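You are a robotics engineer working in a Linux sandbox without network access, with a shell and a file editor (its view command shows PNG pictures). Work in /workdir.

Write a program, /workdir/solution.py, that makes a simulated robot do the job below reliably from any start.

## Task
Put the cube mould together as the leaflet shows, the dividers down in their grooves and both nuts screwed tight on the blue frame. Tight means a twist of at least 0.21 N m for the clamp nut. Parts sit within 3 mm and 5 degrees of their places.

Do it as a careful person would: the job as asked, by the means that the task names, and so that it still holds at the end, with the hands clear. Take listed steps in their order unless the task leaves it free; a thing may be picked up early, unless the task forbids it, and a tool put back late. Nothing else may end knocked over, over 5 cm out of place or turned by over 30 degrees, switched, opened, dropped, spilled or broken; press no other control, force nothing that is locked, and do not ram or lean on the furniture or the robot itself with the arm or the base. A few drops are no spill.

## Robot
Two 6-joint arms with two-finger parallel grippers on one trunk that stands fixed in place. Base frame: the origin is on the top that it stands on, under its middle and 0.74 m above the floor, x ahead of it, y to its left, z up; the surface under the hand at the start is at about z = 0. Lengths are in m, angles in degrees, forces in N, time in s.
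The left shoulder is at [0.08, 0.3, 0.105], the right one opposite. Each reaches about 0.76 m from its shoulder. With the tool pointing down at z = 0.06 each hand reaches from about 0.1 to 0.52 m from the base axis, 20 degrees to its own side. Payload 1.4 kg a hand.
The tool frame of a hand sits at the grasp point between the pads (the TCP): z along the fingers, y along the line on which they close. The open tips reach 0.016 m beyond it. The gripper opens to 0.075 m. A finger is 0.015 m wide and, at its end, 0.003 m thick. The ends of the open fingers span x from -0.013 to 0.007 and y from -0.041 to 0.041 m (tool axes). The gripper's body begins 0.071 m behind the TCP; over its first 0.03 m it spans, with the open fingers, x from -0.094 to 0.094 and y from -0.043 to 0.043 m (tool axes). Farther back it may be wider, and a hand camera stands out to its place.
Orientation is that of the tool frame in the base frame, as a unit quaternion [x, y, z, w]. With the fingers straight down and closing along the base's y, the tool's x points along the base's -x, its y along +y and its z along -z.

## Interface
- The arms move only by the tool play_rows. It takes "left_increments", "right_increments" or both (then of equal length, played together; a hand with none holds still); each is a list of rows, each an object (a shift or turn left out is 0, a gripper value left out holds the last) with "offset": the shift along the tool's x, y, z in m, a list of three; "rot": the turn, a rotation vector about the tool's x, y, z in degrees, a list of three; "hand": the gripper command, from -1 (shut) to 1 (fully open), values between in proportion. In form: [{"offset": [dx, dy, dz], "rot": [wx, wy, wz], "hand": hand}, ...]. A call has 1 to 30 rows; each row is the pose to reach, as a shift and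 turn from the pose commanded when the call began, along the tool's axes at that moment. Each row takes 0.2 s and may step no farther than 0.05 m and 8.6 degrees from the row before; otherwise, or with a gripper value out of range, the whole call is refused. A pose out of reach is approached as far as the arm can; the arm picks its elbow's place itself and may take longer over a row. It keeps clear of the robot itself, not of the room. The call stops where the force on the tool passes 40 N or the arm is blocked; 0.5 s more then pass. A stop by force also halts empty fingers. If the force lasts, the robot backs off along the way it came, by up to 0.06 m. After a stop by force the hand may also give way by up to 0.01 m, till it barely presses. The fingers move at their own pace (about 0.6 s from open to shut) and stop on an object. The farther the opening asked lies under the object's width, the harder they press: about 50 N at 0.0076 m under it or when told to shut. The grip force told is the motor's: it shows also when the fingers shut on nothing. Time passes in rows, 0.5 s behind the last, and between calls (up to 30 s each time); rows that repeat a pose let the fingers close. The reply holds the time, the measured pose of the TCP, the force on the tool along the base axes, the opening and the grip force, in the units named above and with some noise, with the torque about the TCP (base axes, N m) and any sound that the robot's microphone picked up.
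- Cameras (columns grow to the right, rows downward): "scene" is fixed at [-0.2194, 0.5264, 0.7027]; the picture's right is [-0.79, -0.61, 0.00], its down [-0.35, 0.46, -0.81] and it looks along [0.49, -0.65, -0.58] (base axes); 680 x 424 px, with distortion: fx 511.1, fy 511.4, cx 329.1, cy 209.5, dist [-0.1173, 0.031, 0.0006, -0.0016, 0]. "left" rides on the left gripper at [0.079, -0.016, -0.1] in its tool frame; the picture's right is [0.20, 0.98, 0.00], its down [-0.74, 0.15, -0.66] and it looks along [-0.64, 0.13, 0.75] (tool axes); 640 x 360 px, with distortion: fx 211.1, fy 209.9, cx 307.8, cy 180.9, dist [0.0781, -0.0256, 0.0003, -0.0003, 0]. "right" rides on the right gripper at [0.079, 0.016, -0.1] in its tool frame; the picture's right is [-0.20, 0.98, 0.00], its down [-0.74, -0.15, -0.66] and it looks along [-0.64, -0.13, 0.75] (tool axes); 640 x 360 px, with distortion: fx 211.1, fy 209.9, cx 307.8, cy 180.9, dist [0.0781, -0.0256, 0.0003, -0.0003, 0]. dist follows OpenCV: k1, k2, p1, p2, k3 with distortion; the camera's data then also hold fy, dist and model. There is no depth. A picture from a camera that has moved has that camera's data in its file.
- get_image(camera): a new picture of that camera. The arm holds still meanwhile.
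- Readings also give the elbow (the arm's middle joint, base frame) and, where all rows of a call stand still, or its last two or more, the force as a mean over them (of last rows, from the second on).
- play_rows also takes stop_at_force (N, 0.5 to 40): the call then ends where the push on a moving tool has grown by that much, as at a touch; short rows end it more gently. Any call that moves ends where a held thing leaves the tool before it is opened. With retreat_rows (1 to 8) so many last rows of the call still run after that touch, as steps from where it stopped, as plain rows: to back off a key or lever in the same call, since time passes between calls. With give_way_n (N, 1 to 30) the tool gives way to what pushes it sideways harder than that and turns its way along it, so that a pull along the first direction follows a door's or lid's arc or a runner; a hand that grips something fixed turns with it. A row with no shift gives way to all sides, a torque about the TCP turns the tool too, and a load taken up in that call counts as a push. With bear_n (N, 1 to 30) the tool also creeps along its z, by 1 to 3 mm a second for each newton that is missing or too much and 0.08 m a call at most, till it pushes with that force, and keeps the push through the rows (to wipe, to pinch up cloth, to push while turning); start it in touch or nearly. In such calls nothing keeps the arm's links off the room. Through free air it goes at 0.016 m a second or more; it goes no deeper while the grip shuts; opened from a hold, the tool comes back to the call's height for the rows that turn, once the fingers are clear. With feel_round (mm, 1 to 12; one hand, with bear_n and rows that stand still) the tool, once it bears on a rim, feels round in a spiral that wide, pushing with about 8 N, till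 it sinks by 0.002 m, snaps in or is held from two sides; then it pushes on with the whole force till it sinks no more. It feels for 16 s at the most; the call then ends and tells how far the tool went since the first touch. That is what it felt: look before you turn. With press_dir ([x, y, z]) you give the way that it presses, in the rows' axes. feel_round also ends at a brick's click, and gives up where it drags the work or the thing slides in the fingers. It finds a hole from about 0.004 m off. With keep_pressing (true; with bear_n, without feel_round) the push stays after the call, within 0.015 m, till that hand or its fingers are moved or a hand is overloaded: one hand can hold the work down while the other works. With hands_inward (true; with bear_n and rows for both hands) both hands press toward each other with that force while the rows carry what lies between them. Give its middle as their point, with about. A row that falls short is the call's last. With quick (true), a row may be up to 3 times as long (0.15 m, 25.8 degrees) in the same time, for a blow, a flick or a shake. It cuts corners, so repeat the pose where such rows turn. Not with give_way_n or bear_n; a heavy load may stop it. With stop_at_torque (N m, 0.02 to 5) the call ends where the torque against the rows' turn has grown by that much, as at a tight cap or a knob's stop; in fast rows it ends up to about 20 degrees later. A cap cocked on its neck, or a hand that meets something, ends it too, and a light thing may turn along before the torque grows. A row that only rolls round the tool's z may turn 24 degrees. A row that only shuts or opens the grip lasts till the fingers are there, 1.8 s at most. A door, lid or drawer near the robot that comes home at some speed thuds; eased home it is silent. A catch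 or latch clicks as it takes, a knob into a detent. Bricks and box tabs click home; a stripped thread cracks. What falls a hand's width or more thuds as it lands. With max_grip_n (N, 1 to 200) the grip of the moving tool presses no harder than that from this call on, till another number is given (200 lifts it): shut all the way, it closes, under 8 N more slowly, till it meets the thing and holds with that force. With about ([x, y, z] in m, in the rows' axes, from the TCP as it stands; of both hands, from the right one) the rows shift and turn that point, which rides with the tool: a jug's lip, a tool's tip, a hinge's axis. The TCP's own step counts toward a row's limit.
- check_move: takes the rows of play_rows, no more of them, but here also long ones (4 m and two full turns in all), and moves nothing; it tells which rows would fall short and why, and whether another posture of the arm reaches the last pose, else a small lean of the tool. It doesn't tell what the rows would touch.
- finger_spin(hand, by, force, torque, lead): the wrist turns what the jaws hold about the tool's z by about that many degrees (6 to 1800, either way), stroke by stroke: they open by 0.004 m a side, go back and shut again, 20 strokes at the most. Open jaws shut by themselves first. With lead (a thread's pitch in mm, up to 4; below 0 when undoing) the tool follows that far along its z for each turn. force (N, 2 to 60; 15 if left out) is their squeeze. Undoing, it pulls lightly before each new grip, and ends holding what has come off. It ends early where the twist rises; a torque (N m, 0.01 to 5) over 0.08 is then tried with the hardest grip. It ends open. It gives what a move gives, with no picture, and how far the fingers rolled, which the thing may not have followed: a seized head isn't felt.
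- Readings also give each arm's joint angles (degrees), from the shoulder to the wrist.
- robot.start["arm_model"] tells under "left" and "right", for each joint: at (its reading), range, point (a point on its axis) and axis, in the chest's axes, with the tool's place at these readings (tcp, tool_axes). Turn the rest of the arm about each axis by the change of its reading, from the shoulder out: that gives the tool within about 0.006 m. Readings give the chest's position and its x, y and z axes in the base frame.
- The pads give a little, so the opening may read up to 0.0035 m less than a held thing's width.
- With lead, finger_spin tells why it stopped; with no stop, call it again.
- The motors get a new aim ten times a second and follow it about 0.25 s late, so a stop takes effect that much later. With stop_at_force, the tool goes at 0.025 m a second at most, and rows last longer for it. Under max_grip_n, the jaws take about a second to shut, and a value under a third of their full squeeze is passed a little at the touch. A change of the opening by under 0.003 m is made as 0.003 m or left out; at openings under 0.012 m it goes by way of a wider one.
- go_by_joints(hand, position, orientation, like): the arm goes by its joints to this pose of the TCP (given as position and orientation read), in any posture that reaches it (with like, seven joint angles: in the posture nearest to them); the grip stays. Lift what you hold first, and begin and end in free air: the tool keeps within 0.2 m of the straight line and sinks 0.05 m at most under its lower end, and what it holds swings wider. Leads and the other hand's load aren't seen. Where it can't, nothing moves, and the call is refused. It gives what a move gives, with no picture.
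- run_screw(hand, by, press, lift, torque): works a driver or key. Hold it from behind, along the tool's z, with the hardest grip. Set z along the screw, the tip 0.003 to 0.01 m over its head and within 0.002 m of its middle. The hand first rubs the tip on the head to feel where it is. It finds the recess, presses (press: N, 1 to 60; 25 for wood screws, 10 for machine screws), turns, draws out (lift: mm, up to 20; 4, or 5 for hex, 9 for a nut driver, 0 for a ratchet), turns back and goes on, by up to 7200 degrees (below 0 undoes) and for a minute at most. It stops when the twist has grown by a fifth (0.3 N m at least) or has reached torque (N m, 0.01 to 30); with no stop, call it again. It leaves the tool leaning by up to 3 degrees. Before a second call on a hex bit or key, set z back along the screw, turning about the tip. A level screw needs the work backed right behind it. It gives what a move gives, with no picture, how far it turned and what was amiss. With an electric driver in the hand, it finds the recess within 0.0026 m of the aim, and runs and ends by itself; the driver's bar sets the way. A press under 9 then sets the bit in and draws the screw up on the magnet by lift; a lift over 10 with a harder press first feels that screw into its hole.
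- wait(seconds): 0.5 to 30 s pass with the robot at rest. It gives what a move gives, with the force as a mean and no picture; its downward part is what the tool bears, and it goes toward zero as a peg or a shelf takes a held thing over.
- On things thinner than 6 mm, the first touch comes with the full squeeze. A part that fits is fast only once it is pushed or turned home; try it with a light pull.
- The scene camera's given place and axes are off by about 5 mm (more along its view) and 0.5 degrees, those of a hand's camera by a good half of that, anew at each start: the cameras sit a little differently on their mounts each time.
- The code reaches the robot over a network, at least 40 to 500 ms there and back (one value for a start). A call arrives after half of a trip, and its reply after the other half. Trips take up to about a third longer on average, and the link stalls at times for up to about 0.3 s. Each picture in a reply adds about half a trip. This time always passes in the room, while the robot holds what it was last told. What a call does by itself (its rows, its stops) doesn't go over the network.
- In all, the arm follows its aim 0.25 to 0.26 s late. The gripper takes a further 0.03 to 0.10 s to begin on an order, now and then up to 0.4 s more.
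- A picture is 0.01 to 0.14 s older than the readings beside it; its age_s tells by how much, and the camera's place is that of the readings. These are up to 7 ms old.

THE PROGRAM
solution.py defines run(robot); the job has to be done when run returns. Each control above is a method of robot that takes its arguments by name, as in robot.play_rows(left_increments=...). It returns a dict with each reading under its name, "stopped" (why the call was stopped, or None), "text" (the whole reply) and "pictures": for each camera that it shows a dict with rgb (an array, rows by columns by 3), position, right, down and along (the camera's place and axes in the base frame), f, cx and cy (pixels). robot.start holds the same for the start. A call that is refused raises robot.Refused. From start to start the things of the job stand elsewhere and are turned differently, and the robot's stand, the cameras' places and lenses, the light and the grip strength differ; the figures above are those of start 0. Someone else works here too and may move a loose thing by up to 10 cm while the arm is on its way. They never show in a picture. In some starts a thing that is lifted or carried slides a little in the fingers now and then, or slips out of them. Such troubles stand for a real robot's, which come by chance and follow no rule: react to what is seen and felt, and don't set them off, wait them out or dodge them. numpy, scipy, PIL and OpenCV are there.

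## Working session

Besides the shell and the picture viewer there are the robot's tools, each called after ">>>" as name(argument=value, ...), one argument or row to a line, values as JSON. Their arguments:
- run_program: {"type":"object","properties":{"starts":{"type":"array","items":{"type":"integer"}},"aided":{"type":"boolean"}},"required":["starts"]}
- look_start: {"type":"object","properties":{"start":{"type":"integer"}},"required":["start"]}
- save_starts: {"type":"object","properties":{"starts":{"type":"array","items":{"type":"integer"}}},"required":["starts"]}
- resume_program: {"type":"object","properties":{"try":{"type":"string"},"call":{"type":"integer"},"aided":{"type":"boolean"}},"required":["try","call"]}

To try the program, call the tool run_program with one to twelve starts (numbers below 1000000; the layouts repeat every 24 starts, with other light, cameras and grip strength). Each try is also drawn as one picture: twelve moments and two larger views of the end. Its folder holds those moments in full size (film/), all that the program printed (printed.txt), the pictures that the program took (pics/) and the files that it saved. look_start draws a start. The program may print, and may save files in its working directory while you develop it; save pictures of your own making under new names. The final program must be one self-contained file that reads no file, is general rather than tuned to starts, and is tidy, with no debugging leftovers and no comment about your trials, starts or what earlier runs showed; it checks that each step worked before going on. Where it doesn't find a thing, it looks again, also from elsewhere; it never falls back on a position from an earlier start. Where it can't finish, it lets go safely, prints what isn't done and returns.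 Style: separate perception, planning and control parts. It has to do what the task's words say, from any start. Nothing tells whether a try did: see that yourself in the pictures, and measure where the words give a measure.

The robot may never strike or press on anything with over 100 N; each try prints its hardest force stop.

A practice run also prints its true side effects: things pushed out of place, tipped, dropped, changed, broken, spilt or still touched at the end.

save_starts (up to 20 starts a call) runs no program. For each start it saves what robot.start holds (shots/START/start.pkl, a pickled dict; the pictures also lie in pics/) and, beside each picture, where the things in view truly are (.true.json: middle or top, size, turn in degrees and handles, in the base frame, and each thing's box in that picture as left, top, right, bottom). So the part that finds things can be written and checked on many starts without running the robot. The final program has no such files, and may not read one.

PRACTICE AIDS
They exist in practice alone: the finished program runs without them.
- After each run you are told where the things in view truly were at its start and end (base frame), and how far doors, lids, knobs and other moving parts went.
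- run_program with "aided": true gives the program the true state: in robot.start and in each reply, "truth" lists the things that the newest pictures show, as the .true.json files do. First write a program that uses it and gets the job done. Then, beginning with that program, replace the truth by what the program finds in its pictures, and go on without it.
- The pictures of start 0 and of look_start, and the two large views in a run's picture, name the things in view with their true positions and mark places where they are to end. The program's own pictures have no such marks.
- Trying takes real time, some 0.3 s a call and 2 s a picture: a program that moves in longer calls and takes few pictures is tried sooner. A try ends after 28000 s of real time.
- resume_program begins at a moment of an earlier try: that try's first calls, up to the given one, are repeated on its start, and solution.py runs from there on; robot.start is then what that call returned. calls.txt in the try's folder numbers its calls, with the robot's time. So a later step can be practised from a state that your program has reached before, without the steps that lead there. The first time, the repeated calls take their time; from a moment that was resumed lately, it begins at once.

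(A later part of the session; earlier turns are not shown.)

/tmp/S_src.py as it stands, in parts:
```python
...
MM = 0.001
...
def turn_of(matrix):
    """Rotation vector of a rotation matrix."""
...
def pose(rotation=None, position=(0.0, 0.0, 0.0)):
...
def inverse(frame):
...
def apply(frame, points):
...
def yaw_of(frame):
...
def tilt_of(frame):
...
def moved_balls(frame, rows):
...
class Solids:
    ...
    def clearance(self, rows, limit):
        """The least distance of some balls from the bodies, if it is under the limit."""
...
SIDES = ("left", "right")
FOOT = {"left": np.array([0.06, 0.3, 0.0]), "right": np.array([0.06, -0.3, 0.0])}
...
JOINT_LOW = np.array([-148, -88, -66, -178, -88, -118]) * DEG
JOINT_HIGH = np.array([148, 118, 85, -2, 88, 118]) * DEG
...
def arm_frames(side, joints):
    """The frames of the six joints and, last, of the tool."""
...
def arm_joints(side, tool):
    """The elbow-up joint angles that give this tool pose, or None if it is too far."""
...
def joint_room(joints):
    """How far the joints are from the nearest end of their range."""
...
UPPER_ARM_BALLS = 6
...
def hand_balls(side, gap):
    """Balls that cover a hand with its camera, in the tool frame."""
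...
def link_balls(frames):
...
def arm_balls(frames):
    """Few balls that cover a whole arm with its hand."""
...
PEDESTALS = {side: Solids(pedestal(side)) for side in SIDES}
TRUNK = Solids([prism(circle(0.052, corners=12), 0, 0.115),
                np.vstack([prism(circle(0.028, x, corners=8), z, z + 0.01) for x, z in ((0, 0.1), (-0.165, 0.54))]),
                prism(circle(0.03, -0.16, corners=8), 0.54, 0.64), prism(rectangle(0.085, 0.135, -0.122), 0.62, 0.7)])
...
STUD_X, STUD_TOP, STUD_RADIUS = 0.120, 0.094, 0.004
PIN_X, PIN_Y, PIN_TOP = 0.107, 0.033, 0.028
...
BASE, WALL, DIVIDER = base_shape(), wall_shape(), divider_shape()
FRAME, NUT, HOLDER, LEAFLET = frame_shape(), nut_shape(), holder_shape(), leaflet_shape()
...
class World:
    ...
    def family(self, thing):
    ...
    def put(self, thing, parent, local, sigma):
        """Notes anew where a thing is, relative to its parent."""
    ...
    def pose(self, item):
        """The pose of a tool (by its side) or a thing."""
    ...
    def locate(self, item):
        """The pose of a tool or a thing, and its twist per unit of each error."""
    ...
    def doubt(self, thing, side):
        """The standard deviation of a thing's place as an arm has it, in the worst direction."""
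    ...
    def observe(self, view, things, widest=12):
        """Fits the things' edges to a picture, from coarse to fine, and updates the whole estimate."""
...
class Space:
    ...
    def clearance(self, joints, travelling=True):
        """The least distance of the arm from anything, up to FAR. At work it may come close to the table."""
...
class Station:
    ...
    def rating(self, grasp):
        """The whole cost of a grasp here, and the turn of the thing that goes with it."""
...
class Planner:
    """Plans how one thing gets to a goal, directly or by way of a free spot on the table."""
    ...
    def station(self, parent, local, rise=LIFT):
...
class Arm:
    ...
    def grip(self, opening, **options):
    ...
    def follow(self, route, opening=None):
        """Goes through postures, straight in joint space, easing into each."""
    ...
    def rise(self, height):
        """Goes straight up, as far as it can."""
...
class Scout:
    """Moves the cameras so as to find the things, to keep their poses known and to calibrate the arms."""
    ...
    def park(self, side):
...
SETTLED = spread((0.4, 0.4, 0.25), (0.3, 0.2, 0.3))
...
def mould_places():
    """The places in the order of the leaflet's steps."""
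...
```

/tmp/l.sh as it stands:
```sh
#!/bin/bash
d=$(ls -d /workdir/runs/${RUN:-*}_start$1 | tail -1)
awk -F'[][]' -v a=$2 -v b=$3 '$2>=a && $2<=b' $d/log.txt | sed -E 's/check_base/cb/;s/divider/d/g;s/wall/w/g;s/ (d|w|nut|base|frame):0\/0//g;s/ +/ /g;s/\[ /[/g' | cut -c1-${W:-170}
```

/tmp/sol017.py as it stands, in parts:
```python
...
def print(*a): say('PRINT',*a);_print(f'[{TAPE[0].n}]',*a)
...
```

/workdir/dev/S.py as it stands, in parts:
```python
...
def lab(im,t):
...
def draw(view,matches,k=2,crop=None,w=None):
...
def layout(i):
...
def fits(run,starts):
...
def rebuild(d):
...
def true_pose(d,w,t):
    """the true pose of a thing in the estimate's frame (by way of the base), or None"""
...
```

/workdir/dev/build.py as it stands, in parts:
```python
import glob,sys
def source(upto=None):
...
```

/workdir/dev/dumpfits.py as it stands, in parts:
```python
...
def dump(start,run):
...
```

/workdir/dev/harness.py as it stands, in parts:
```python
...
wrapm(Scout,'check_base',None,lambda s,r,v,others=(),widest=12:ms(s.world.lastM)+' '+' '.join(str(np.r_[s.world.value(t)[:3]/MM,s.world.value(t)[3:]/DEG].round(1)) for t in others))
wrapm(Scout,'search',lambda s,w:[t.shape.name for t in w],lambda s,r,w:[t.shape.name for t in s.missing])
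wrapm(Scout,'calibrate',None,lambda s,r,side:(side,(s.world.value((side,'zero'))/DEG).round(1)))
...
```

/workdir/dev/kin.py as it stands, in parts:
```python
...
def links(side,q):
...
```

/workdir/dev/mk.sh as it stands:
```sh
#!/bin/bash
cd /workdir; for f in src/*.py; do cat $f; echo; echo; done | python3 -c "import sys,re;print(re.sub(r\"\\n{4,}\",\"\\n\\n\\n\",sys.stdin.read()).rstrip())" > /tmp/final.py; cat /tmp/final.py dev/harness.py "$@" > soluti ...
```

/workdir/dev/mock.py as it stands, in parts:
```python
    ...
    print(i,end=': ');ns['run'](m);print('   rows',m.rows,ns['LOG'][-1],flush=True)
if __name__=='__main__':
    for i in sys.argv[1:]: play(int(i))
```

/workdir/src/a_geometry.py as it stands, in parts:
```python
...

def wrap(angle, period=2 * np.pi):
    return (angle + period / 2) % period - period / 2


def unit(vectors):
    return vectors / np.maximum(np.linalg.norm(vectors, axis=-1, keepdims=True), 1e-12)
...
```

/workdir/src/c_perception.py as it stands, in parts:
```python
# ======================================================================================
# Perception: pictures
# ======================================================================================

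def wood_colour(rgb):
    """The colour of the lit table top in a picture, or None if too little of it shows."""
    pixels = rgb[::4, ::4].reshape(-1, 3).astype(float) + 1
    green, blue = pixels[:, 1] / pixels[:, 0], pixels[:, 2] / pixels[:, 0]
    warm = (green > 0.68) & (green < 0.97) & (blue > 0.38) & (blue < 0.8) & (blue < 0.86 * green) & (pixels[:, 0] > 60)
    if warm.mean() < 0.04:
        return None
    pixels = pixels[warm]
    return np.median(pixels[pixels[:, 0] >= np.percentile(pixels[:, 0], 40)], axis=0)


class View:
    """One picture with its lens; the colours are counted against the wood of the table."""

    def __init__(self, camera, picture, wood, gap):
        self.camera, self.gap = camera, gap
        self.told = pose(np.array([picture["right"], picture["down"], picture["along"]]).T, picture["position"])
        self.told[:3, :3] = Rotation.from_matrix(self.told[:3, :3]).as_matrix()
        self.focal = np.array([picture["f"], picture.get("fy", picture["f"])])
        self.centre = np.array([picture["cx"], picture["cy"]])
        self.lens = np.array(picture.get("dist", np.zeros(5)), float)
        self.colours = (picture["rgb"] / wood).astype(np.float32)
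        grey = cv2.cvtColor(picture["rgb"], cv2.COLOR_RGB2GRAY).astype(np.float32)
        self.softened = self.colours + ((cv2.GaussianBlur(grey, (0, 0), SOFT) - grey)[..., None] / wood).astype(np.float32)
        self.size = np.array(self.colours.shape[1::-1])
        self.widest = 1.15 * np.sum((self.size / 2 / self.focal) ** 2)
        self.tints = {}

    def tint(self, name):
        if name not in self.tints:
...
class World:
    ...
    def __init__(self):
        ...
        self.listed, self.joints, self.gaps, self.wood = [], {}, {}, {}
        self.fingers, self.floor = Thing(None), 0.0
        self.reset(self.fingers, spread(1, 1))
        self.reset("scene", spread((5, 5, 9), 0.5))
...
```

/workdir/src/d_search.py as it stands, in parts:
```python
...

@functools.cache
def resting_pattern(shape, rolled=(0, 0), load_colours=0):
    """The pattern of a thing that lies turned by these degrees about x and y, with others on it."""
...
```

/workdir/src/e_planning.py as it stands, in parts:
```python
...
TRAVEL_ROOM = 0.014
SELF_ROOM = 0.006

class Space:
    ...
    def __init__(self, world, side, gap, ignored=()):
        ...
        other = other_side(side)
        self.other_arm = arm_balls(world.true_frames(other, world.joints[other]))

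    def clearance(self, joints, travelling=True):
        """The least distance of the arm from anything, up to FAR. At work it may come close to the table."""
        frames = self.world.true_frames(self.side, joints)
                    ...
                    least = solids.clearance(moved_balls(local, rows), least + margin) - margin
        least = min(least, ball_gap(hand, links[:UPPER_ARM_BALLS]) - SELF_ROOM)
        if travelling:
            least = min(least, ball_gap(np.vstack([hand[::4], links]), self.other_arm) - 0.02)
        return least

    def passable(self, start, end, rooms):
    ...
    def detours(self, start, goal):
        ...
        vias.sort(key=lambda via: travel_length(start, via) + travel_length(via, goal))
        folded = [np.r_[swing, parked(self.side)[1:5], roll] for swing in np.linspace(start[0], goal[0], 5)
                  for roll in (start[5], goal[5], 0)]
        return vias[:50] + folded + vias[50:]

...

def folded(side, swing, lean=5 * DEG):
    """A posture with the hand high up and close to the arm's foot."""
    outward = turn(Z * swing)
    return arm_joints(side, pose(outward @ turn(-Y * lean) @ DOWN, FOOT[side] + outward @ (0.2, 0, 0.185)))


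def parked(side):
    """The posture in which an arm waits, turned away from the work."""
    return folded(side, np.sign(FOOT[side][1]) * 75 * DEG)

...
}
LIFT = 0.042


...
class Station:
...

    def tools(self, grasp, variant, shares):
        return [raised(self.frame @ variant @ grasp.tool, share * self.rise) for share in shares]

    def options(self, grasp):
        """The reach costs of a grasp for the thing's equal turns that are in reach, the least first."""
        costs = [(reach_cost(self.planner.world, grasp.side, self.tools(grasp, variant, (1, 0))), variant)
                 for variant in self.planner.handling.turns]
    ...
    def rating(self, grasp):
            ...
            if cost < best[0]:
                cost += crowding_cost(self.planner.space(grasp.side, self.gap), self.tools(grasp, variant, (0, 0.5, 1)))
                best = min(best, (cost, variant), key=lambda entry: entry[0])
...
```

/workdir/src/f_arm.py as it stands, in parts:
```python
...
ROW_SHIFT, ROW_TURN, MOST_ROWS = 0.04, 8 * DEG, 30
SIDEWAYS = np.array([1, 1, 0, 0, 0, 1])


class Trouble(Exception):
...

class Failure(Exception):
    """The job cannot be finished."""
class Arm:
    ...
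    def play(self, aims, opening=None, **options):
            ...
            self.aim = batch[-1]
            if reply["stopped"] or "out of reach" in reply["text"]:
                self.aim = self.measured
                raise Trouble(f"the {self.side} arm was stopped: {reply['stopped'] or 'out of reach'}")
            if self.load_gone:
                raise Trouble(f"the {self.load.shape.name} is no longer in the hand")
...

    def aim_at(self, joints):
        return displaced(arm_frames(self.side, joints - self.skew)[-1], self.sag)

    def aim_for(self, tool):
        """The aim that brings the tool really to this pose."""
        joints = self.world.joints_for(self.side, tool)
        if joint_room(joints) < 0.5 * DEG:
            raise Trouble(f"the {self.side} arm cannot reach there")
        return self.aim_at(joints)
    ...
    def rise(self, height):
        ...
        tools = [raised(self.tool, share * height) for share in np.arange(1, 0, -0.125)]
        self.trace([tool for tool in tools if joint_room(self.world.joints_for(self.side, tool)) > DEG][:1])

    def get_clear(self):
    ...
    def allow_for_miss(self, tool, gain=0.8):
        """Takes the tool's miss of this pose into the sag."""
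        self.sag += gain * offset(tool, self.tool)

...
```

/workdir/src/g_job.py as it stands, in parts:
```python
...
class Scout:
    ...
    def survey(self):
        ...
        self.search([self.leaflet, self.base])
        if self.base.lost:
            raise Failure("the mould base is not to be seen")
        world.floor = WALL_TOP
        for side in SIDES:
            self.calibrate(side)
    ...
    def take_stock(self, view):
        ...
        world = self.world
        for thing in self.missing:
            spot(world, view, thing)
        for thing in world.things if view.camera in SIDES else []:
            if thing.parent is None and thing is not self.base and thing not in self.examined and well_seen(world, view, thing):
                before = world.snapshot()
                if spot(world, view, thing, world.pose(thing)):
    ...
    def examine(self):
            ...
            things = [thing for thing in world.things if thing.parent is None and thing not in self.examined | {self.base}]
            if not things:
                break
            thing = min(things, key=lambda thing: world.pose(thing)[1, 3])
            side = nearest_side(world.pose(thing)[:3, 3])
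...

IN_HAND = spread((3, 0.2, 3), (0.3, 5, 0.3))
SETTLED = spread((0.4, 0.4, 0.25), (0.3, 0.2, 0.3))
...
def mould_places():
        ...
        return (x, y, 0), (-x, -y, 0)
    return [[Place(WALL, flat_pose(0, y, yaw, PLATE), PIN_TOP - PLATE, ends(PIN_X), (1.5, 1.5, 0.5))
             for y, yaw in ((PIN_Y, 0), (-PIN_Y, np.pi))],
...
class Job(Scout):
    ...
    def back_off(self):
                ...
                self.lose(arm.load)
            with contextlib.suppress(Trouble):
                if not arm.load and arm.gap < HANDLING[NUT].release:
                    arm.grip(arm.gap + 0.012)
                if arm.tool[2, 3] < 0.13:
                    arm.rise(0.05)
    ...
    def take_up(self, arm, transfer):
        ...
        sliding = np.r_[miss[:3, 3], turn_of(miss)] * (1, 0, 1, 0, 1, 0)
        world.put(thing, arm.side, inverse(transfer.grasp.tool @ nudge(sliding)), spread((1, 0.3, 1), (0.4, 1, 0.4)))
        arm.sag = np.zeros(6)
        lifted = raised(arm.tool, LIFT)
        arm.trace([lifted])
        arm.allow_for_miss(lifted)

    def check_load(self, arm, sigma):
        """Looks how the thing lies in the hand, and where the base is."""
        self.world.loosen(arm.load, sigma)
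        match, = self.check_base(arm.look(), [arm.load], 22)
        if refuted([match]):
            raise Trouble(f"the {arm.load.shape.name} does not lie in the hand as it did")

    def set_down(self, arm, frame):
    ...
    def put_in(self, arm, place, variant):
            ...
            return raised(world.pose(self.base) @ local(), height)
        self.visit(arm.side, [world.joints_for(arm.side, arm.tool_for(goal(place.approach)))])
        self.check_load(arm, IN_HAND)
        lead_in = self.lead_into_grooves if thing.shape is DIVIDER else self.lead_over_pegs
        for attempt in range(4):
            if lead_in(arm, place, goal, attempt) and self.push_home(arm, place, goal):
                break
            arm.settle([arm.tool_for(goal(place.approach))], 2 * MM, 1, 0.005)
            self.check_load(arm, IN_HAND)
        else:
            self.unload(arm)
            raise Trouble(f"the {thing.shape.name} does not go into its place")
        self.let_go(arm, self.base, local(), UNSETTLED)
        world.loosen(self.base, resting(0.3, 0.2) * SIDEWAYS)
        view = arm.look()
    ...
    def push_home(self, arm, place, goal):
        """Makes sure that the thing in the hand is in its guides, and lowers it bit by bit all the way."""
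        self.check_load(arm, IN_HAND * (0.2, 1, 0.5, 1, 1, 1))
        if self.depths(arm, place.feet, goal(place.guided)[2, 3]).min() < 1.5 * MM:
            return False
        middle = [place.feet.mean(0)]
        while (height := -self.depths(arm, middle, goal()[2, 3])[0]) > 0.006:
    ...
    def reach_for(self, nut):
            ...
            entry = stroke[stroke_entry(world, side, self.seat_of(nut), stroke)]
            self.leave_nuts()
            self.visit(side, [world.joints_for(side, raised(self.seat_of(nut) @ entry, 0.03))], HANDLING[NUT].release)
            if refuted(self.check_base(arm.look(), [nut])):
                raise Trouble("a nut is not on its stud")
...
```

```bash
cd /workdir && export OMP_NUM_THREADS=1 && python3 - <<'E'
import sys;sys.path.insert(0,'dev')
from S import *
ims=[]
for s in (60,63,64,69,65,70):
    for d in fits('018',[s]):
        w,v,o,b=rebuild(d)
        if o and o[0].shape is WALL and o[0].parent in SIDES:
            M=w.observe(v,[*o,b],12);ims.append(lab(draw(v,M,1.5),f"{s}/{d['n']}"));break
mont(ims,'pics/m.png',2)
E
W=160 /tmp/l.sh 54 0 2000 | grep -n -B6 -A3 "left the tool" | head -30
```

```text
76-[187] press_down miss [-0.1 1.5 -0.3 0.6 0.4 0. ] F [-0.4 0.8 2.6]
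77-[191] cb d:20/22 base:104/120 w:183/184 w:232/238 d:20/22 [-0. 0. 0.1 -1.9 -0.6 -1.1]
78-[191] cb base:106/120 w:183/185 w:232/237 d:21/23 
79-[191] put_in d [1. -0.1 0. 0.1 0.1 -0.7]
80-[191] take_up d right lean 6 at [-0. -2.98 47.69] cost 0.2 -> base (-0.084,0.000,0.012,0)
81-[193] spot right holder (0.190,-0.370,-0.000,66) [0. 1.8 0. 0. -0. -0.8]
82:[199] PRINT Trouble: the right arm was stopped: stopped in row 6 (right hand): the held thing left the tool; the commanded pose is now the measured one
83-[201] search ['d']
84-[322] PRINT 2071, in g
85-[322] cpu 74
```

View /workdir/pics/m.png

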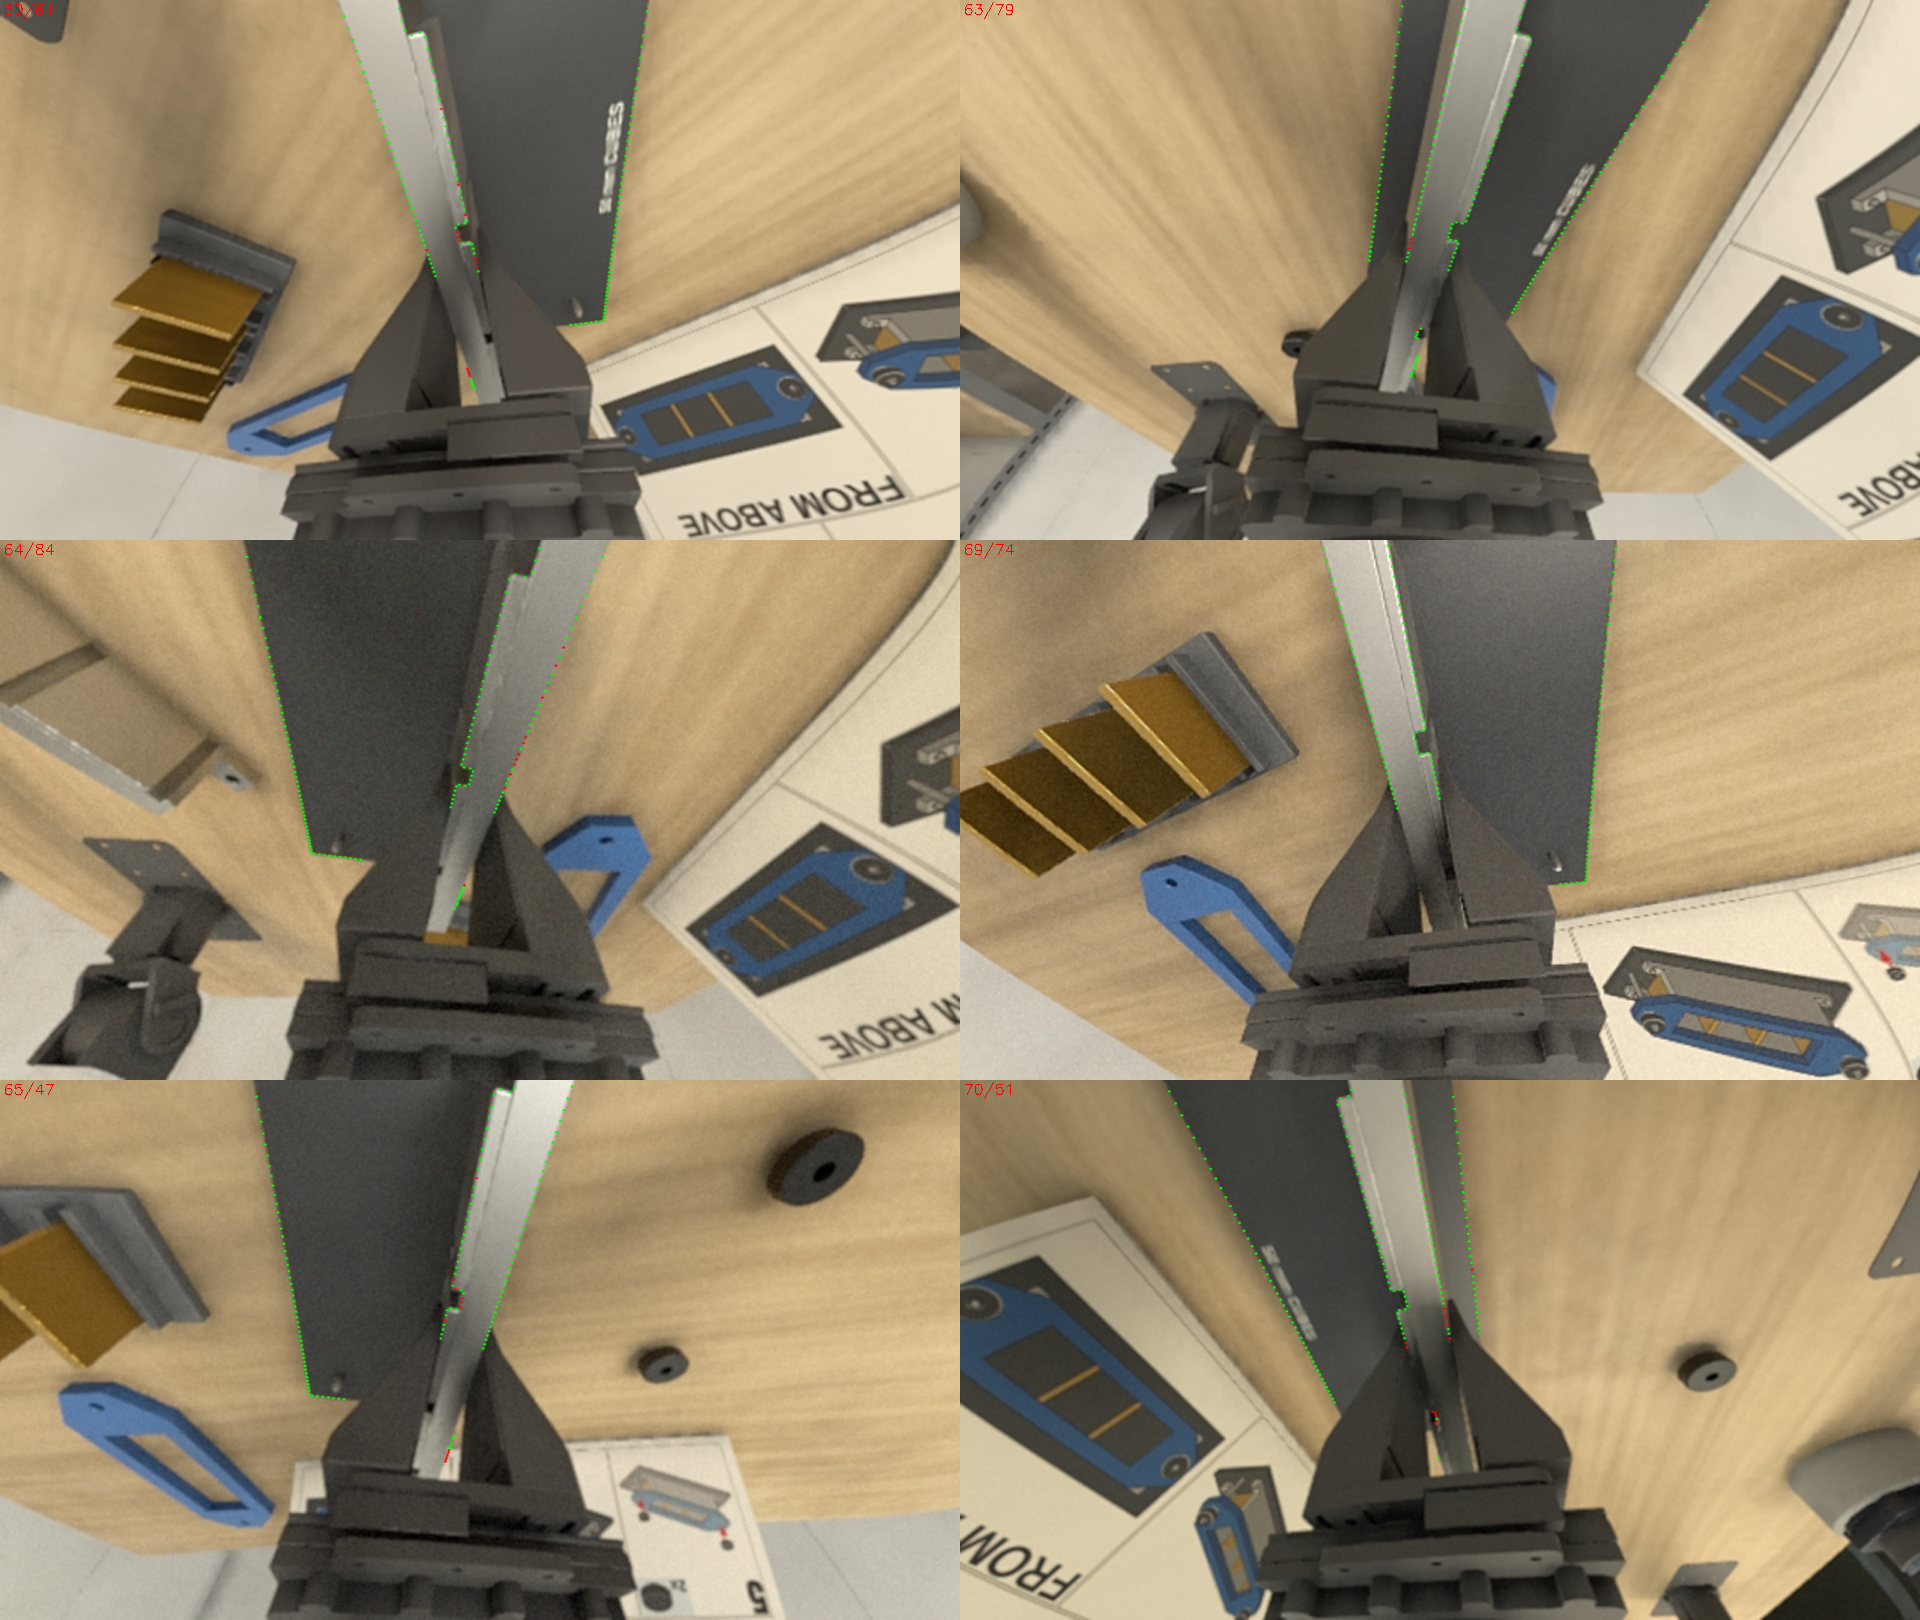

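```bash
cd /workdir && export OMP_NUM_THREADS=1 && cat dev/dumpfits.py && python3 - <<'E'
import sys;sys.path.insert(0,'dev')
from S import *
np.set_printoptions(precision=1,suppress=True)
def rel_sd(w,thing,side):
    frame, slope = w.locate(thing)
    slope = slope - w.locate(side)[1]
    slope = slope[:3] + np.cross(slope[3:].T, w.pose(side)[:3, 3]).T
    return np.sqrt(np.diag(frame[:3,:3].T@slope @ w.covariance @ slope.T@frame[:3,:3]))
for s in (60,61,62,63,64,65,66,68,69,70):
    out=[]
    for d in fits('018',[s]):
        w,v,o,b=rebuild(d)
        if o and o[0].shape in(WALL,FRAME) and o[0].parent in SIDES:
            M=w.observe(v,[*o,*w.family(b)],22);tp=true_pose(d,w,o[0])
            e=w.pose(b)[:3,:3].T@(apply(w.pose(o[0]),o[0].shape.solids.centre)-tp[0])
            out.append(f"{d['n']}{o[0].shape.name[0]} e{e[0]/MM:.1f} d{w.doubt(b,o[0].parent)/MM:.1f} s{rel_sd(w,b,o[0].parent)[0]/MM:.1f}")
    print(s,' | '.join(out))
E
```

```text
"""saves the estimator's state before each check_base of some tries"""
import sys;sys.path.insert(0,'/workdir/dev')
from rp import *
import warnings;warnings.simplefilter('ignore')
def dump(start,run):
    out=[]
    def hook(ns,R):
        f=ns['Scout'].check_base
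        def cb(s,view,others=(),*a,**k):
            w=s.world;ix={t:i for i,t in enumerate(w.listed)};ix[w.fingers]='fingers'
            key=lambda b: ix.get(b,b) if not isinstance(b,tuple) else b
            out.append(dict(start=start,n=R.n,camera=view.camera,pic=R.L[R.n][2]['pictures'][view.camera],error=w.error.copy(),cov=w.covariance.copy(),slots={key(b):v for b,v in w.slots.items()},joints=dict(w.joints),gaps=dict(w.gaps),wood=dict(w.wood),
                things=[(t.shape.name,key(t.parent),t.local,t.pivot,t.lost) for t in w.listed],others=[ix[t] for t in others],caller=sys._getframe(1).f_code.co_name,caller2=sys._getframe(2).f_code.co_name,truth=R.L[R.n][2].get('truth')))
            return f(s,view,others,*a,**k)
        ns['Scout'].check_base=cb
    rp(start,run=run,hook=hook)
    pickle.dump(out,open(f'/tmp/fits_{run}_{start}.pkl','wb'));print(start,len(out),flush=True)
for s in sys.argv[2:]: dump(int(s),sys.argv[1])
60 61w e-1.1 d1.0 s0.8 | 65w e-1.0 d1.1 s0.9 | 70w e-1.4 d1.1 s1.0 | 87w e0.2 d1.8 s0.6 | 105w e0.5 d0.7 s0.3 | 109w e-0.1 d0.7 s0.3 | 112w e0.5 d0.7 s0.3 | 290f e0.4 d0.5 s0.2 | 295f e0.2 d0.5 s0.2 | 299f e-0.0 d0.5 s0.2
61 45w e0.4 d1.1 s1.2 | 50w e-0.4 d1.1 s1.2 | 53w e-0.2 d1.1 s1.2 | 71w e0.6 d0.8 s0.4 | 76w e-0.1 d0.8 s0.4 | 79w e-0.9 d0.8 s0.5 | 232f e-2.3 d0.7 s1.1
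62 46w e-2.6 d1.1 s1.4 | 51w e-1.4 d1.1 s1.3 | 55w e-1.1 d1.2 s1.4 | 72w e-0.5 d1.4 s0.4 | 90w e-0.6 d0.8 s0.4 | 94w e-1.8 d0.8 s0.4 | 97w e-1.9 d0.8 s0.4 | 283f e-0.3 d0.6 s0.2 | 288f e-0.0 d0.6 s0.2 | 292f e0.7 d0.6 s0.2
63 79w e1.6 d1.0 s1.4 | 84w e3.5 d1.0 s1.3 | 88w e2.7 d1.0 s1.3 | 111w e0.9 d0.8 s0.4 | 116w e1.2 d0.8 s0.4 | 120w e0.8 d0.8 s0.4
64 84w e1.0 d1.0 s1.2 | 89w e2.7 d1.0 s1.1 | 94w e2.5 d1.0 s1.1 | 110w e0.5 d0.9 s0.4 | 115w e-0.2 d0.8 s0.4 | 119w e-0.4 d0.8 s0.4 | 262f e0.8 d0.6 s0.2 | 266f e-0.1 d0.6 s0.2 | 271f e0.3 d0.6 s0.2
65 47w e-0.6 d1.0 s0.9 | 52w e0.5 d1.0 s0.9 | 56w e0.5 d1.0 s0.9 | 72w e-0.2 d0.9 s0.4 | 77w e0.5 d0.9 s0.4 | 81w e0.4 d0.9 s0.4 | 337f e0.8 d0.5 s0.3 | 342f e1.0 d0.5 s0.2 | 346f e0.8 d0.5 s0.2
66 64w e0.1 d1.0 s1.2 | 68w e0.8 d1.0 s1.2 | 72w e-0.3 d1.1 s1.2 | 90w e1.0 d1.0 s0.5 | 95w e1.1 d0.9 s0.5 | 98w e0.7 d0.9 s0.4 | 235f e0.4 d0.6 s0.2 | 239f e0.8 d0.5 s0.2 | 242f e1.0 d0.5 s0.2
68 79w e0.7 d1.0 s1.1 | 84w e1.1 d1.1 s1.1 | 89w e0.6 d1.1 s1.1 | 110w e0.2 d0.9 s0.4 | 115w e-0.1 d0.9 s0.4 | 118w e0.6 d0.9 s0.4
69 74w e1.5 d1.0 s0.8 | 79w e3.9 d1.1 s1.3 | 86w e4.2 d1.2 s1.3 | 101w e-0.0 d1.5 s1.1 | 121w e0.3 d0.7 s0.4 | 124w e0.7 d0.7 s0.4 | 127w e-0.1 d0.7 s0.4 | 265f e1.3 d0.6 s0.2 | 269f e1.4 d0.5 s0.2 | 274f e0.9 d0.5 s0.2
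70 51w e-0.9 d1.2 s1.3 | 56w e-0.2 d1.2 s1.3 | 59w e-0.6 d1.2 s1.3 | 76w e-0.6 d0.8 s0.4 | 81w e-0.5 d0.8 s0.4 | 86w e-0.5 d0.8 s0.4 | 228f e0.7 d0.6 s0.2 | 232f e0.5 d0.6 s0.2 | 238f e0.9 d0.5 s0.2
```

```bash
cd /workdir && cp -r src /tmp/src_018 && python3 - <<'E'
import re
def sub(f,a,b,n=1):
    s=open(f).read();assert s.count(a)>=1,(f,a);open(f,'w').write(s.replace(a,b) if n==0 else s.replace(a,b,n))
F='src/f_arm.py'
sub(F,'''SIDEWAYS = np.array([1, 1, 0, 0, 0, 1])
''','''SIDEWAYS = np.array([1, 1, 0, 0, 0, 1])
MOST_SAG = spread(15, 5)
''')
sub(F,'''class Failure(Exception):''','''class OutOfReach(Trouble):
    """An arm cannot take a posture that was planned."""


class Failure(Exception):''')
sub(F,'''            if reply["stopped"] or "out of reach" in reply["text"]:
                self.aim = self.measured
                raise Trouble(f"the {self.side} arm was stopped: {reply['stopped'] or 'out of reach'}")
''','''            if reply["stopped"]:
                self.aim = self.measured
                raise Trouble(f"the {self.side} arm was stopped: {reply['stopped']}")
            if "out of reach" in reply["text"]:
                self.aim, refused = self.measured, arm_joints(self.side, aims[-1])
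                self.world.refused[self.side] += [joints for joints in (self.joints, refused) if joints is not None]
                raise OutOfReach(f"the {self.side} arm fell short of its way")
''')
sub(F,'''    def aim_at(self, joints):
        return displaced(arm_frames(self.side, joints - self.skew)[-1], self.sag)
''','''    def aim_at(self, joints):
        """The aim for a posture; it leads by as much of the sag as stays within reach."""
        tool = arm_frames(self.side, np.clip(joints - self.skew, JOINT_LOW, JOINT_HIGH))[-1]
        aims = (displaced(tool, share * self.sag) for share in (1, 0.75, 0.5, 0.25))
        return next((aim for aim in aims if joint_room(arm_joints(self.side, aim)) > 0), tool)
''')
sub(F,'raise Trouble(f"the {self.side} arm cannot reach there")','raise OutOfReach(f"the {self.side} arm cannot reach there")')
sub(F,'''        self.trace([tool for tool in tools if joint_room(self.world.joints_for(self.side, tool)) > DEG][:1])
''','''        with contextlib.suppress(OutOfReach):
            self.trace([tool for tool in tools if joint_room(self.world.joints_for(self.side, tool)) > DEG][:1])
''')
sub(F,'self.sag += gain * offset(tool, self.tool)','self.sag = np.clip(self.sag + gain * offset(tool, self.tool), -MOST_SAG, MOST_SAG)')
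C='src/c_perception.py'
sub(C,'''        self.fingers, self.floor = Thing(None), 0.0
''','''        self.fingers, self.floor, self.refused = Thing(None), 0.0, {side: [] for side in SIDES}
''')
P='src/e_planning.py'
sub(P,'SELF_ROOM = 0.006','SELF_ROOM = 0.008')
sub(P,'''        self.other_arm = arm_balls(world.true_frames(other, world.joints[other]))
''','''        self.other_arm = [arm_balls(world.true_frames(other, joints)) for joints in (parked(other), world.joints[other])]
''')
sub(P,'''        """The least distance of the arm from anything, up to FAR. At work it may come close to the table."""''',
'''        """The least distance of the arm from anything, up to FAR, and from postures that the robot has refused.

        At work the hand may come close to the table, and the other arm is parked.
        """''')
sub(P,'''        least = min(least, ball_gap(hand, links[:UPPER_ARM_BALLS]) - SELF_ROOM)
        if travelling:
            least = min(least, ball_gap(np.vstack([hand[::4], links]), self.other_arm) - 0.02)
        return least
''','''        return min(least, ball_gap(hand, links[:UPPER_ARM_BALLS]) - SELF_ROOM,
                   ball_gap(np.vstack([hand[::4], links]), self.other_arm[travelling]) - 0.02,
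                   *(travel_length(joints, refused) - 0.015 for refused in self.world.refused[self.side]))
''')
sub(P,'''def folded(side, swing, lean=5 * DEG):
    """A posture with the hand high up and close to the arm's foot."""
    outward = turn(Z * swing)
    return arm_joints(side, pose(outward @ turn(-Y * lean) @ DOWN, FOOT[side] + outward @ (0.2, 0, 0.185)))''',
'''def folded(side, swing, lean=5 * DEG, out=0.2):
    """A posture with the hand high up and close to the arm's foot."""
    outward = turn(Z * swing)
    return arm_joints(side, pose(outward @ turn(-Y * lean) @ DOWN, FOOT[side] + outward @ (out, 0, 0.185)))''')
sub(P,'''def parked(side):''','''@functools.cache
def parked(side):''')
sub(P,'return folded(side, np.sign(FOOT[side][1]) * 75 * DEG)','return folded(side, np.sign(FOOT[side][1]) * 85 * DEG, out=0.26)')
sub(P,'np.r_[swing, parked(self.side)[1:5], roll]','np.r_[folded(self.side, swing)[:5], roll]')
sub(P,'''        folded = [np.r_''','''        high = [np.r_''')
sub(P,'''                  for roll in (start[5], goal[5], 0)]
        return vias[:50] + folded + vias[50:]''','''                for roll in (start[5], goal[5], 0)]
        return vias[:50] + high + vias[50:]''')
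sub(P,'LIFT = 0.042\n','LIFT, SAG = 0.042, 0.012\n')
sub(P,'''    def tools(self, grasp, variant, shares):
        return [raised(self.frame @ variant @ grasp.tool, share * self.rise) for share in shares]
''','''    def tools(self, grasp, variant, heights):
        return [raised(self.frame @ variant @ grasp.tool, height) for height in heights]
''')
sub(P,'self.tools(grasp, variant, (1, 0))','self.tools(grasp, variant, (self.rise + SAG, 0))')
sub(P,'self.tools(grasp, variant, (0, 0.5, 1))','self.tools(grasp, variant, np.linspace(0, self.rise, 3))')
D='src/d_search.py'
s=open(D).read()
s+='''

# ======================================================================================
# Perception: the thing in a hand
# ======================================================================================

SLIDES = [spread((x, 0, z), (0, angle, 0)) for x in (0, -9, 9) for z in (0, 7) for angle in (0, -11, 11, -24, 24)]


def fit_load(world, view, thing, sigma):
    """Fits a thing in a hand to that hand's picture, and tells whether it shows there.

    The thing may have slid by about sigma, but this is only believed if the picture clearly calls for it.
    """
    before, slots = world.snapshot(), world.slots[thing]
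    best, chosen = 0.6, None
    for slide in SLIDES:
        world.restore(before)
        world.error[slots] += slide
        world.loosen(thing, sigma)
        matches = world.observe(view, [thing], 22)
        if not slide.any() and not refuted(matches):
            change, block = world.error[slots] - before[0][slots], np.ix_(slots, slots)
            if change @ np.linalg.solve(world.covariance[block] + before[1][block], change) < 6:
                world.restore(before)
                world.loosen(thing, sigma / 10)
                world.observe(view, [thing], 22)
            return True
        if agreement(matches) > best:
            best, chosen = agreement(matches), world.snapshot()
    world.restore(chosen or before)
    return chosen is not None
'''
open(D,'w').write(s)
G='src/g_job.py'
sub(G,'IN_HAND = spread((3, 0.2, 3), (0.3, 5, 0.3))','GRIPPED = spread((1.3, 0.12, 0.8), (0.2, 1, 0.2))\nIN_HAND = spread((3, 0.03, 3), (0.05, 5, 0.05))')
sub(G,'spread((1, 0.3, 1), (0.4, 1, 0.4)))','GRIPPED)')
sub(G,'ends(PIN_X), (1.5, 1.5, 0.5))','ends(PIN_X), (2, 1.5, 0.5))')
sub(G,'''        """Looks how the thing lies in the hand, and where the base is."""
        self.world.loosen(arm.load, sigma)
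        match, = self.check_base(arm.look(), [arm.load], 22)
        if refuted([match]):
            raise Trouble(f"the {arm.load.shape.name} does not lie in the hand as it did")
''','''        """Looks how the thing lies in the hand, and where the base is. Tells whether the thing could be made out."""
        view, was = arm.look(), self.world.pose(self.base)
        if not fit_load(self.world, view, arm.load, sigma):
            return False
        self.check_base(view, widest=22)
        if separation(self.world.pose(self.base), was)[0] > 0.008 or self.base.lost:
            raise Trouble("the mould base is not where it was")
        return True
''')
sub(G,'''        self.visit(arm.side, [world.joints_for(arm.side, arm.tool_for(goal(place.approach)))])
        self.check_load(arm, IN_HAND)
        lead_in = self.lead_into_grooves if thing.shape is DIVIDER else self.lead_over_pegs
        for attempt in range(4):
            if lead_in(arm, place, goal, attempt) and self.push_home(arm, place, goal):
                break
            arm.settle([arm.tool_for(goal(place.approach))], 2 * MM, 1, 0.005)
            self.check_load(arm, IN_HAND)
        else:
''','''        lead_in = self.lead_into_grooves if thing.shape is DIVIDER else self.lead_over_pegs
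        for attempt in range(4):
            if attempt == 2 or world.doubt(self.base, arm.side) > 1.5 * MM:
                self.check_base(self.view_of(self.outline(self.base), [arm.side], (0.16, 0.3)) or arm.look())
            if attempt != 1:
                self.visit(arm.side, [world.joints_for(arm.side, arm.tool_for(goal(place.approach)))])
            if self.check_load(arm, IN_HAND) and lead_in(arm, place, goal, attempt) and self.push_home(arm, place, goal):
                break
            arm.settle([arm.tool_for(goal(place.approach))], 2 * MM, 1, 0.005)
        else:
''')
sub(G,'''        self.check_load(arm, IN_HAND * (0.2, 1, 0.5, 1, 1, 1))
        if self.depths(arm, place.feet, goal(place.guided)[2, 3]).min() < 1.5 * MM:
            return False
''','''        seen = self.check_load(arm, IN_HAND * (0.2, 1, 0.5, 1, 1, 1))
        if not seen or self.depths(arm, place.feet, goal(place.guided)[2, 3]).min() < 1.5 * MM:
            return False
''')
sub(G,'''        arm.trace([lifted])
        arm.allow_for_miss(lifted)
''','''        arm.trace([lifted])
        arm.allow_for_miss(lifted)
        arm.trace([lifted])
''')
sub(G,'''        if self.base.lost:
            raise Failure("the mould base is not to be seen")

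    def mount_one''','''        for thing in self.missing:
            if thing is not self.leaflet:
                raise Failure(f"a {thing.shape.name} is not to be seen")

    def mount_one''')
sub(G,'''        if not things:
            raise Failure(f"a {places[0].shape.name} is not to be seen")
''','')
sub(G,'''        self.leave_nuts()
        for side in SIDES:
            with''','''        with contextlib.suppress(Trouble):
            self.leave_nuts()
        for side in SIDES:
            with''')
sub('src/a_geometry.py','''def wrap(angle, period=2 * np.pi):
    return (angle + period / 2) % period - period / 2


''','')
H='dev/harness.py'
sub(H,"wrapm(Scout,'search'","""_fl=fit_load
def fit_load(w,v,t,sigma):
    r=_fl(w,v,t,sigma);say('  load',r,ms(w.lastM),np.r_[w.value(t)[:3]/MM,w.value(t)[3:]/DEG][[0,2,4]].round(1));return r
wrapm(Scout,'search'""")
E
grep -n "wrap(" src/*.py dev/*.py | head; export OMP_NUM_THREADS=1; dev/mk.sh && (python3 dev/mock.py 0 1 2 3 4 5 6 7 8 9 10 11 > /tmp/m1.txt 2>&1 & python3 dev/mock.py 12 13 14 15 16 17 18 19 20 21 22 23 > /tmp/m2.txt 2>&1; wait; cat /tmp/m1.txt /tmp/m2.txt | paste - - | cut -c1-200)
```

```text
0: [176] Trouble: no way was found to bring a divider to its place	[178] Trouble: no way was found to bring a divider to its place
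[179] Trouble: no way was found to bring a divider to its place	[180] Trouble: no way was found to bring a divider to its place
[180] Trouble: no way was found to bring a divider to its place	[180] Trouble: no way was found to bring a divider to its place
[180] Trouble: no way was found to bring a divider to its place	[180] Trouble: no way was found to bring a divider to its place
[180] Giving up: no way was found to bring a divider to its place	[181] Not done: a divider is not in its place; a frame is not in its place; a nut is not in its place; a nut is not in its place
   rows 1023 [181] cpu 15	1: [526] The mould is assembled.
   rows 3981 [526] cpu 23	2: [534] The mould is assembled.
   rows 3987 [534] cpu 32	3: [634] The mould is assembled.
   rows 4299 [634] cpu 23	4: [519] The mould is assembled.
   rows 4121 [519] cpu 24	5: [525] The mould is assembled.
   rows 3947 [525] cpu 21	6: [512] The mould is assembled.
   rows 3962 [512] cpu 23	7: [513] The mould is assembled.
   rows 4043 [513] cpu 24	8: [520] The mould is assembled.
   rows 3933 [520] cpu 26	9: [515] The mould is assembled.
   rows 4104 [515] cpu 18	10: [514] The mould is assembled.
   rows 4058 [514] cpu 20	11: [518] The mould is assembled.
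   rows 4103 [518] cpu 25	12: [524] The mould is assembled.
   rows 3947 [524] cpu 25	13: [510] The mould is assembled.
   rows 3879 [510] cpu 32	14: [530] The mould is assembled.
   rows 4097 [530] cpu 23	15: [518] The mould is assembled.
   rows 4077 [518] cpu 29	16: [515] The mould is assembled.
   rows 4073 [515] cpu 24	17: [513] The mould is assembled.
   rows 4019 [513] cpu 35	18: [517] The mould is assembled.
   rows 4099 [517] cpu 25	19: [570] The mould is assembled.
   rows 4161 [570] cpu 23	20: [517] The mould is assembled.
   rows 4094 [517] cpu 20	21: [532] The mould is assembled.
   rows 3978 [532] cpu 20	22: [509] The mould is assembled.
   rows 3854 [509] cpu 19	23: [531] The mould is assembled.
   rows 4109 [531] cpu 21	
```

```bash
cd /workdir && export OMP_NUM_THREADS=1 && cat > /tmp/feas.py <<'E'
import sys;sys.path.insert(0,'/workdir/dev')
import S
from S import *
np.set_printoptions(precision=1,suppress=True)
def assembled(i,ndiv=0):
    w,th,d=layout(i);b=th['base'][0];steps=mould_places()
    w.covariance*=1e-3
    for t,p in zip(th['wall'],steps[0]): w.put(t,b,p.local,SETTLED)
    return w,th,b,steps
if __name__=='__main__':
  for i in map(int,sys.argv[1:]):
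    w,th,b,steps=assembled(i);t=th['divider'][0];pl=Planner(w,t);out=[]
    for p in steps[1]:
        g=pl.station(b,p.local,p.approach);R=sorted((g.rating(gr)[0]+gr.cost,gr.side,round(tilt_of(gr.tool)/DEG)) for gr in pl.handling.grasps)
        out.append(f"{sum(r[0]<np.inf for r in R)}:{R[0][0]:.1f}{R[0][1][0]}{R[0][2]}")
    hs=[]
    for t in th['divider']:
        pl=Planner(w,t);R=sorted((pl.start.rating(gr)[0]+gr.cost,gr.side,round(tilt_of(gr.tool)/DEG)) for gr in pl.handling.grasps)
        hs.append(f"{sum(r[0]<np.inf for r in R)}:{R[0][0]:.1f}")
    print(i,(w.pose(b)[:2,3]/MM).round(),round(yaw_of(w.pose(b))/DEG),out,hs)
E
python3 /tmp/feas.py $(seq 0 23)
```

```text
0 [ 215. -244.] -106 ['9:0.2r6', '8:0.2r6', '4:0.7r0', '0:infl0'] ['7:0.0', '7:0.0', '7:0.0', '7:0.0']
1 [ 333. -265.] 133 ['6:0.2r6', '7:0.2r6', '7:0.2r6', '7:0.2r6'] ['11:0.0', '11:0.0', '11:0.0', '11:0.0']
2 [395. 221.] 22 ['7:0.2l6', '7:0.2l6', '8:0.3l6', '6:0.9l18'] ['19:0.0', '19:0.0', '19:0.0', '15:0.0']
3 [ 274. -324.] 8 ['6:0.7r6', '8:0.2r6', '8:0.2r6', '8:0.2r6'] ['11:0.0', '11:0.0', '11:0.0', '11:0.0']
4 [ 238. -100.] 157 ['8:0.2r6', '10:0.2r6', '11:0.2r6', '12:0.2r6'] ['7:0.0', '9:0.0', '9:0.0', '9:0.0']
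5 [ 311. -266.] 131 ['7:0.2r6', '7:0.2r6', '7:0.2r6', '7:0.2r6'] ['9:0.0', '8:0.0', '8:0.0', '8:0.0']
6 [255. -70.] -76 ['14:0.2r6', '14:0.2r6', '7:0.2r6', '7:0.2r6'] ['7:0.0', '3:0.1', '3:0.2', '5:0.0']
7 [304. -65.] -95 ['11:0.4l6', '10:0.3r6', '10:0.2r6', '7:0.2r6'] ['9:0.0', '5:0.0', '3:0.6', '3:0.1']
8 [242. 115.] 160 ['11:0.2l6', '11:0.2l6', '12:0.2l6', '11:0.2l6'] ['11:0.0', '9:0.0', '9:0.0', '8:0.0']
9 [239. -20.] 83 ['13:0.2r6', '15:0.2r6', '14:0.2l6', '13:0.2l6'] ['7:0.0', '6:0.0', '7:0.0', '9:0.0']
10 [295. -58.] 72 ['10:0.2r6', '11:0.2r6', '12:0.3r6', '11:0.4l6'] ['9:0.0', '8:0.0', '9:0.0', '9:0.0']
11 [296. -95.] 101 ['7:0.2r6', '6:0.2r6', '10:0.2r6', '14:0.2r6'] ['11:0.0', '11:0.0', '11:0.0', '11:0.0']
12 [ 292. -292.] 145 ['8:0.2r6', '8:0.2r6', '8:0.2r6', '7:0.2r6'] ['11:0.0', '11:0.0', '11:0.0', '11:0.0']
13 [ 336. -172.] -49 ['6:0.2r6', '6:0.2r6', '6:0.2r6', '6:0.2r6'] ['11:0.0', '11:0.1', '10:0.1', '6:0.9']
14 [339. -30.] -90 ['8:0.3l6', '8:0.5r12', '8:0.3r6', '7:0.2r6'] ['9:0.0', '6:0.0', '6:0.0', '9:0.0']
15 [348. -46.] 71 ['10:0.2r6', '11:0.3r6', '11:0.7l12', '7:0.4l12'] ['7:0.0', '5:0.0', '7:0.0', '9:0.0']
16 [290. -70.] 81 ['8:0.2r6', '10:0.2r6', '12:0.2r6', '13:0.4l6'] ['8:0.0', '8:0.0', '8:0.0', '8:0.0']
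17 [ 241. -120.] 161 ['7:0.2r6', '9:0.2r6', '11:0.2r6', '12:0.2r6'] ['7:0.0', '4:0.0', '4:0.0', '7:0.0']
18 [280. -89.] -105 ['13:0.4l12', '12:0.2r6', '11:0.2r6', '8:0.2r6'] ['2:0.8', '3:0.1', '11:0.0', '11:0.0']
19 [ 281. -268.] -160 ['8:0.2r6', '8:0.2r6', '8:0.2r6', '7:0.7r6'] ['8:0.0', '8:0.0', '8:0.0', '8:0.0']
20 [183. -35.] -90 ['12:0.2l6', '10:0.2r6', '14:0.2r6', '11:0.2r6'] ['9:0.0', '6:0.0', '4:0.0', '6:0.0']
21 [ 288. -202.] -10 ['10:0.2r6', '8:0.2r6', '8:0.2r6', '8:0.2r6'] ['5:0.0', '9:0.0', '11:0.0', '11:0.0']
22 [ 383. -260.] 91 ['6:0.2r6', '6:0.2r6', '6:0.2r6', '6:0.2r6'] ['9:0.0', '10:0.0', '11:0.0', '11:0.0']
23 [297. -93.] -94 ['11:0.4r12', '9:0.2r6', '9:0.2r6', '7:0.2r6'] ['3:0.5', '11:0.0', '11:0.0', '11:0.0']
```

```bash
cd /workdir && cat > /tmp/probe.py <<'E'
def _run(robot):
    job=Scout(robot);w=job.world;w.floor=STUD_TOP;out=[]
    for side,arm in job.arms.items():
        arm.rise(0.03);arm.follow([folded(side,arm.joints[0])])
    job.park('left');arm=job.arms['right'];rng=np.random.default_rng(0)
    for gap,swing in((0.022,0),(0.022,60),(0.052,-30),(0.052,30)):
        arm.follow([folded('right',swing*DEG,out=0.22)],gap);arm.grip(gap);n=0
        hand=hand_balls('right',gap)
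        while n<130:
            sw=(swing+rng.uniform(-25,25))*DEG;r=rng.uniform(0.06,0.25)
            lean,yaw,roll=rng.uniform((-35,-30,-115),(25,30,115))*DEG
            T=pose(turn(Z*sw)@turn(-Y*lean)@turn(X*yaw)@turn(Z*roll)@DOWN,FOOT['right']+turn(Z*sw)@(r,0,rng.uniform(0.02,0.13)))
            q=arm_joints('right',T)
            if joint_room(q)<2*DEG: continue
            fr=arm_frames('right',q);H=moved_balls(T,hand);Lk=link_balls(fr)
            c=(PEDESTALS['right'].clearance(H,0.1),ball_gap(H,Lk[:UPPER_ARM_BALLS]),TRUNK.clearance(np.vstack([H,Lk]),0.1))
            if not 0<min(c)<0.035: continue
            st=inverse(arm.aim)@T;n+=1
            rep=robot.check_move(right_increments=[{'offset':st[:3,3].tolist(),'rot':(turn_of(st)/DEG).tolist()}])
            out.append((gap,T,q,c,rep['text']))
    pickle.dump(out,open('probe.pkl','wb'));_print(out[0][-1][:600])
E
dev/mk.sh /tmp/probe.py
```

```text
(no output)
```

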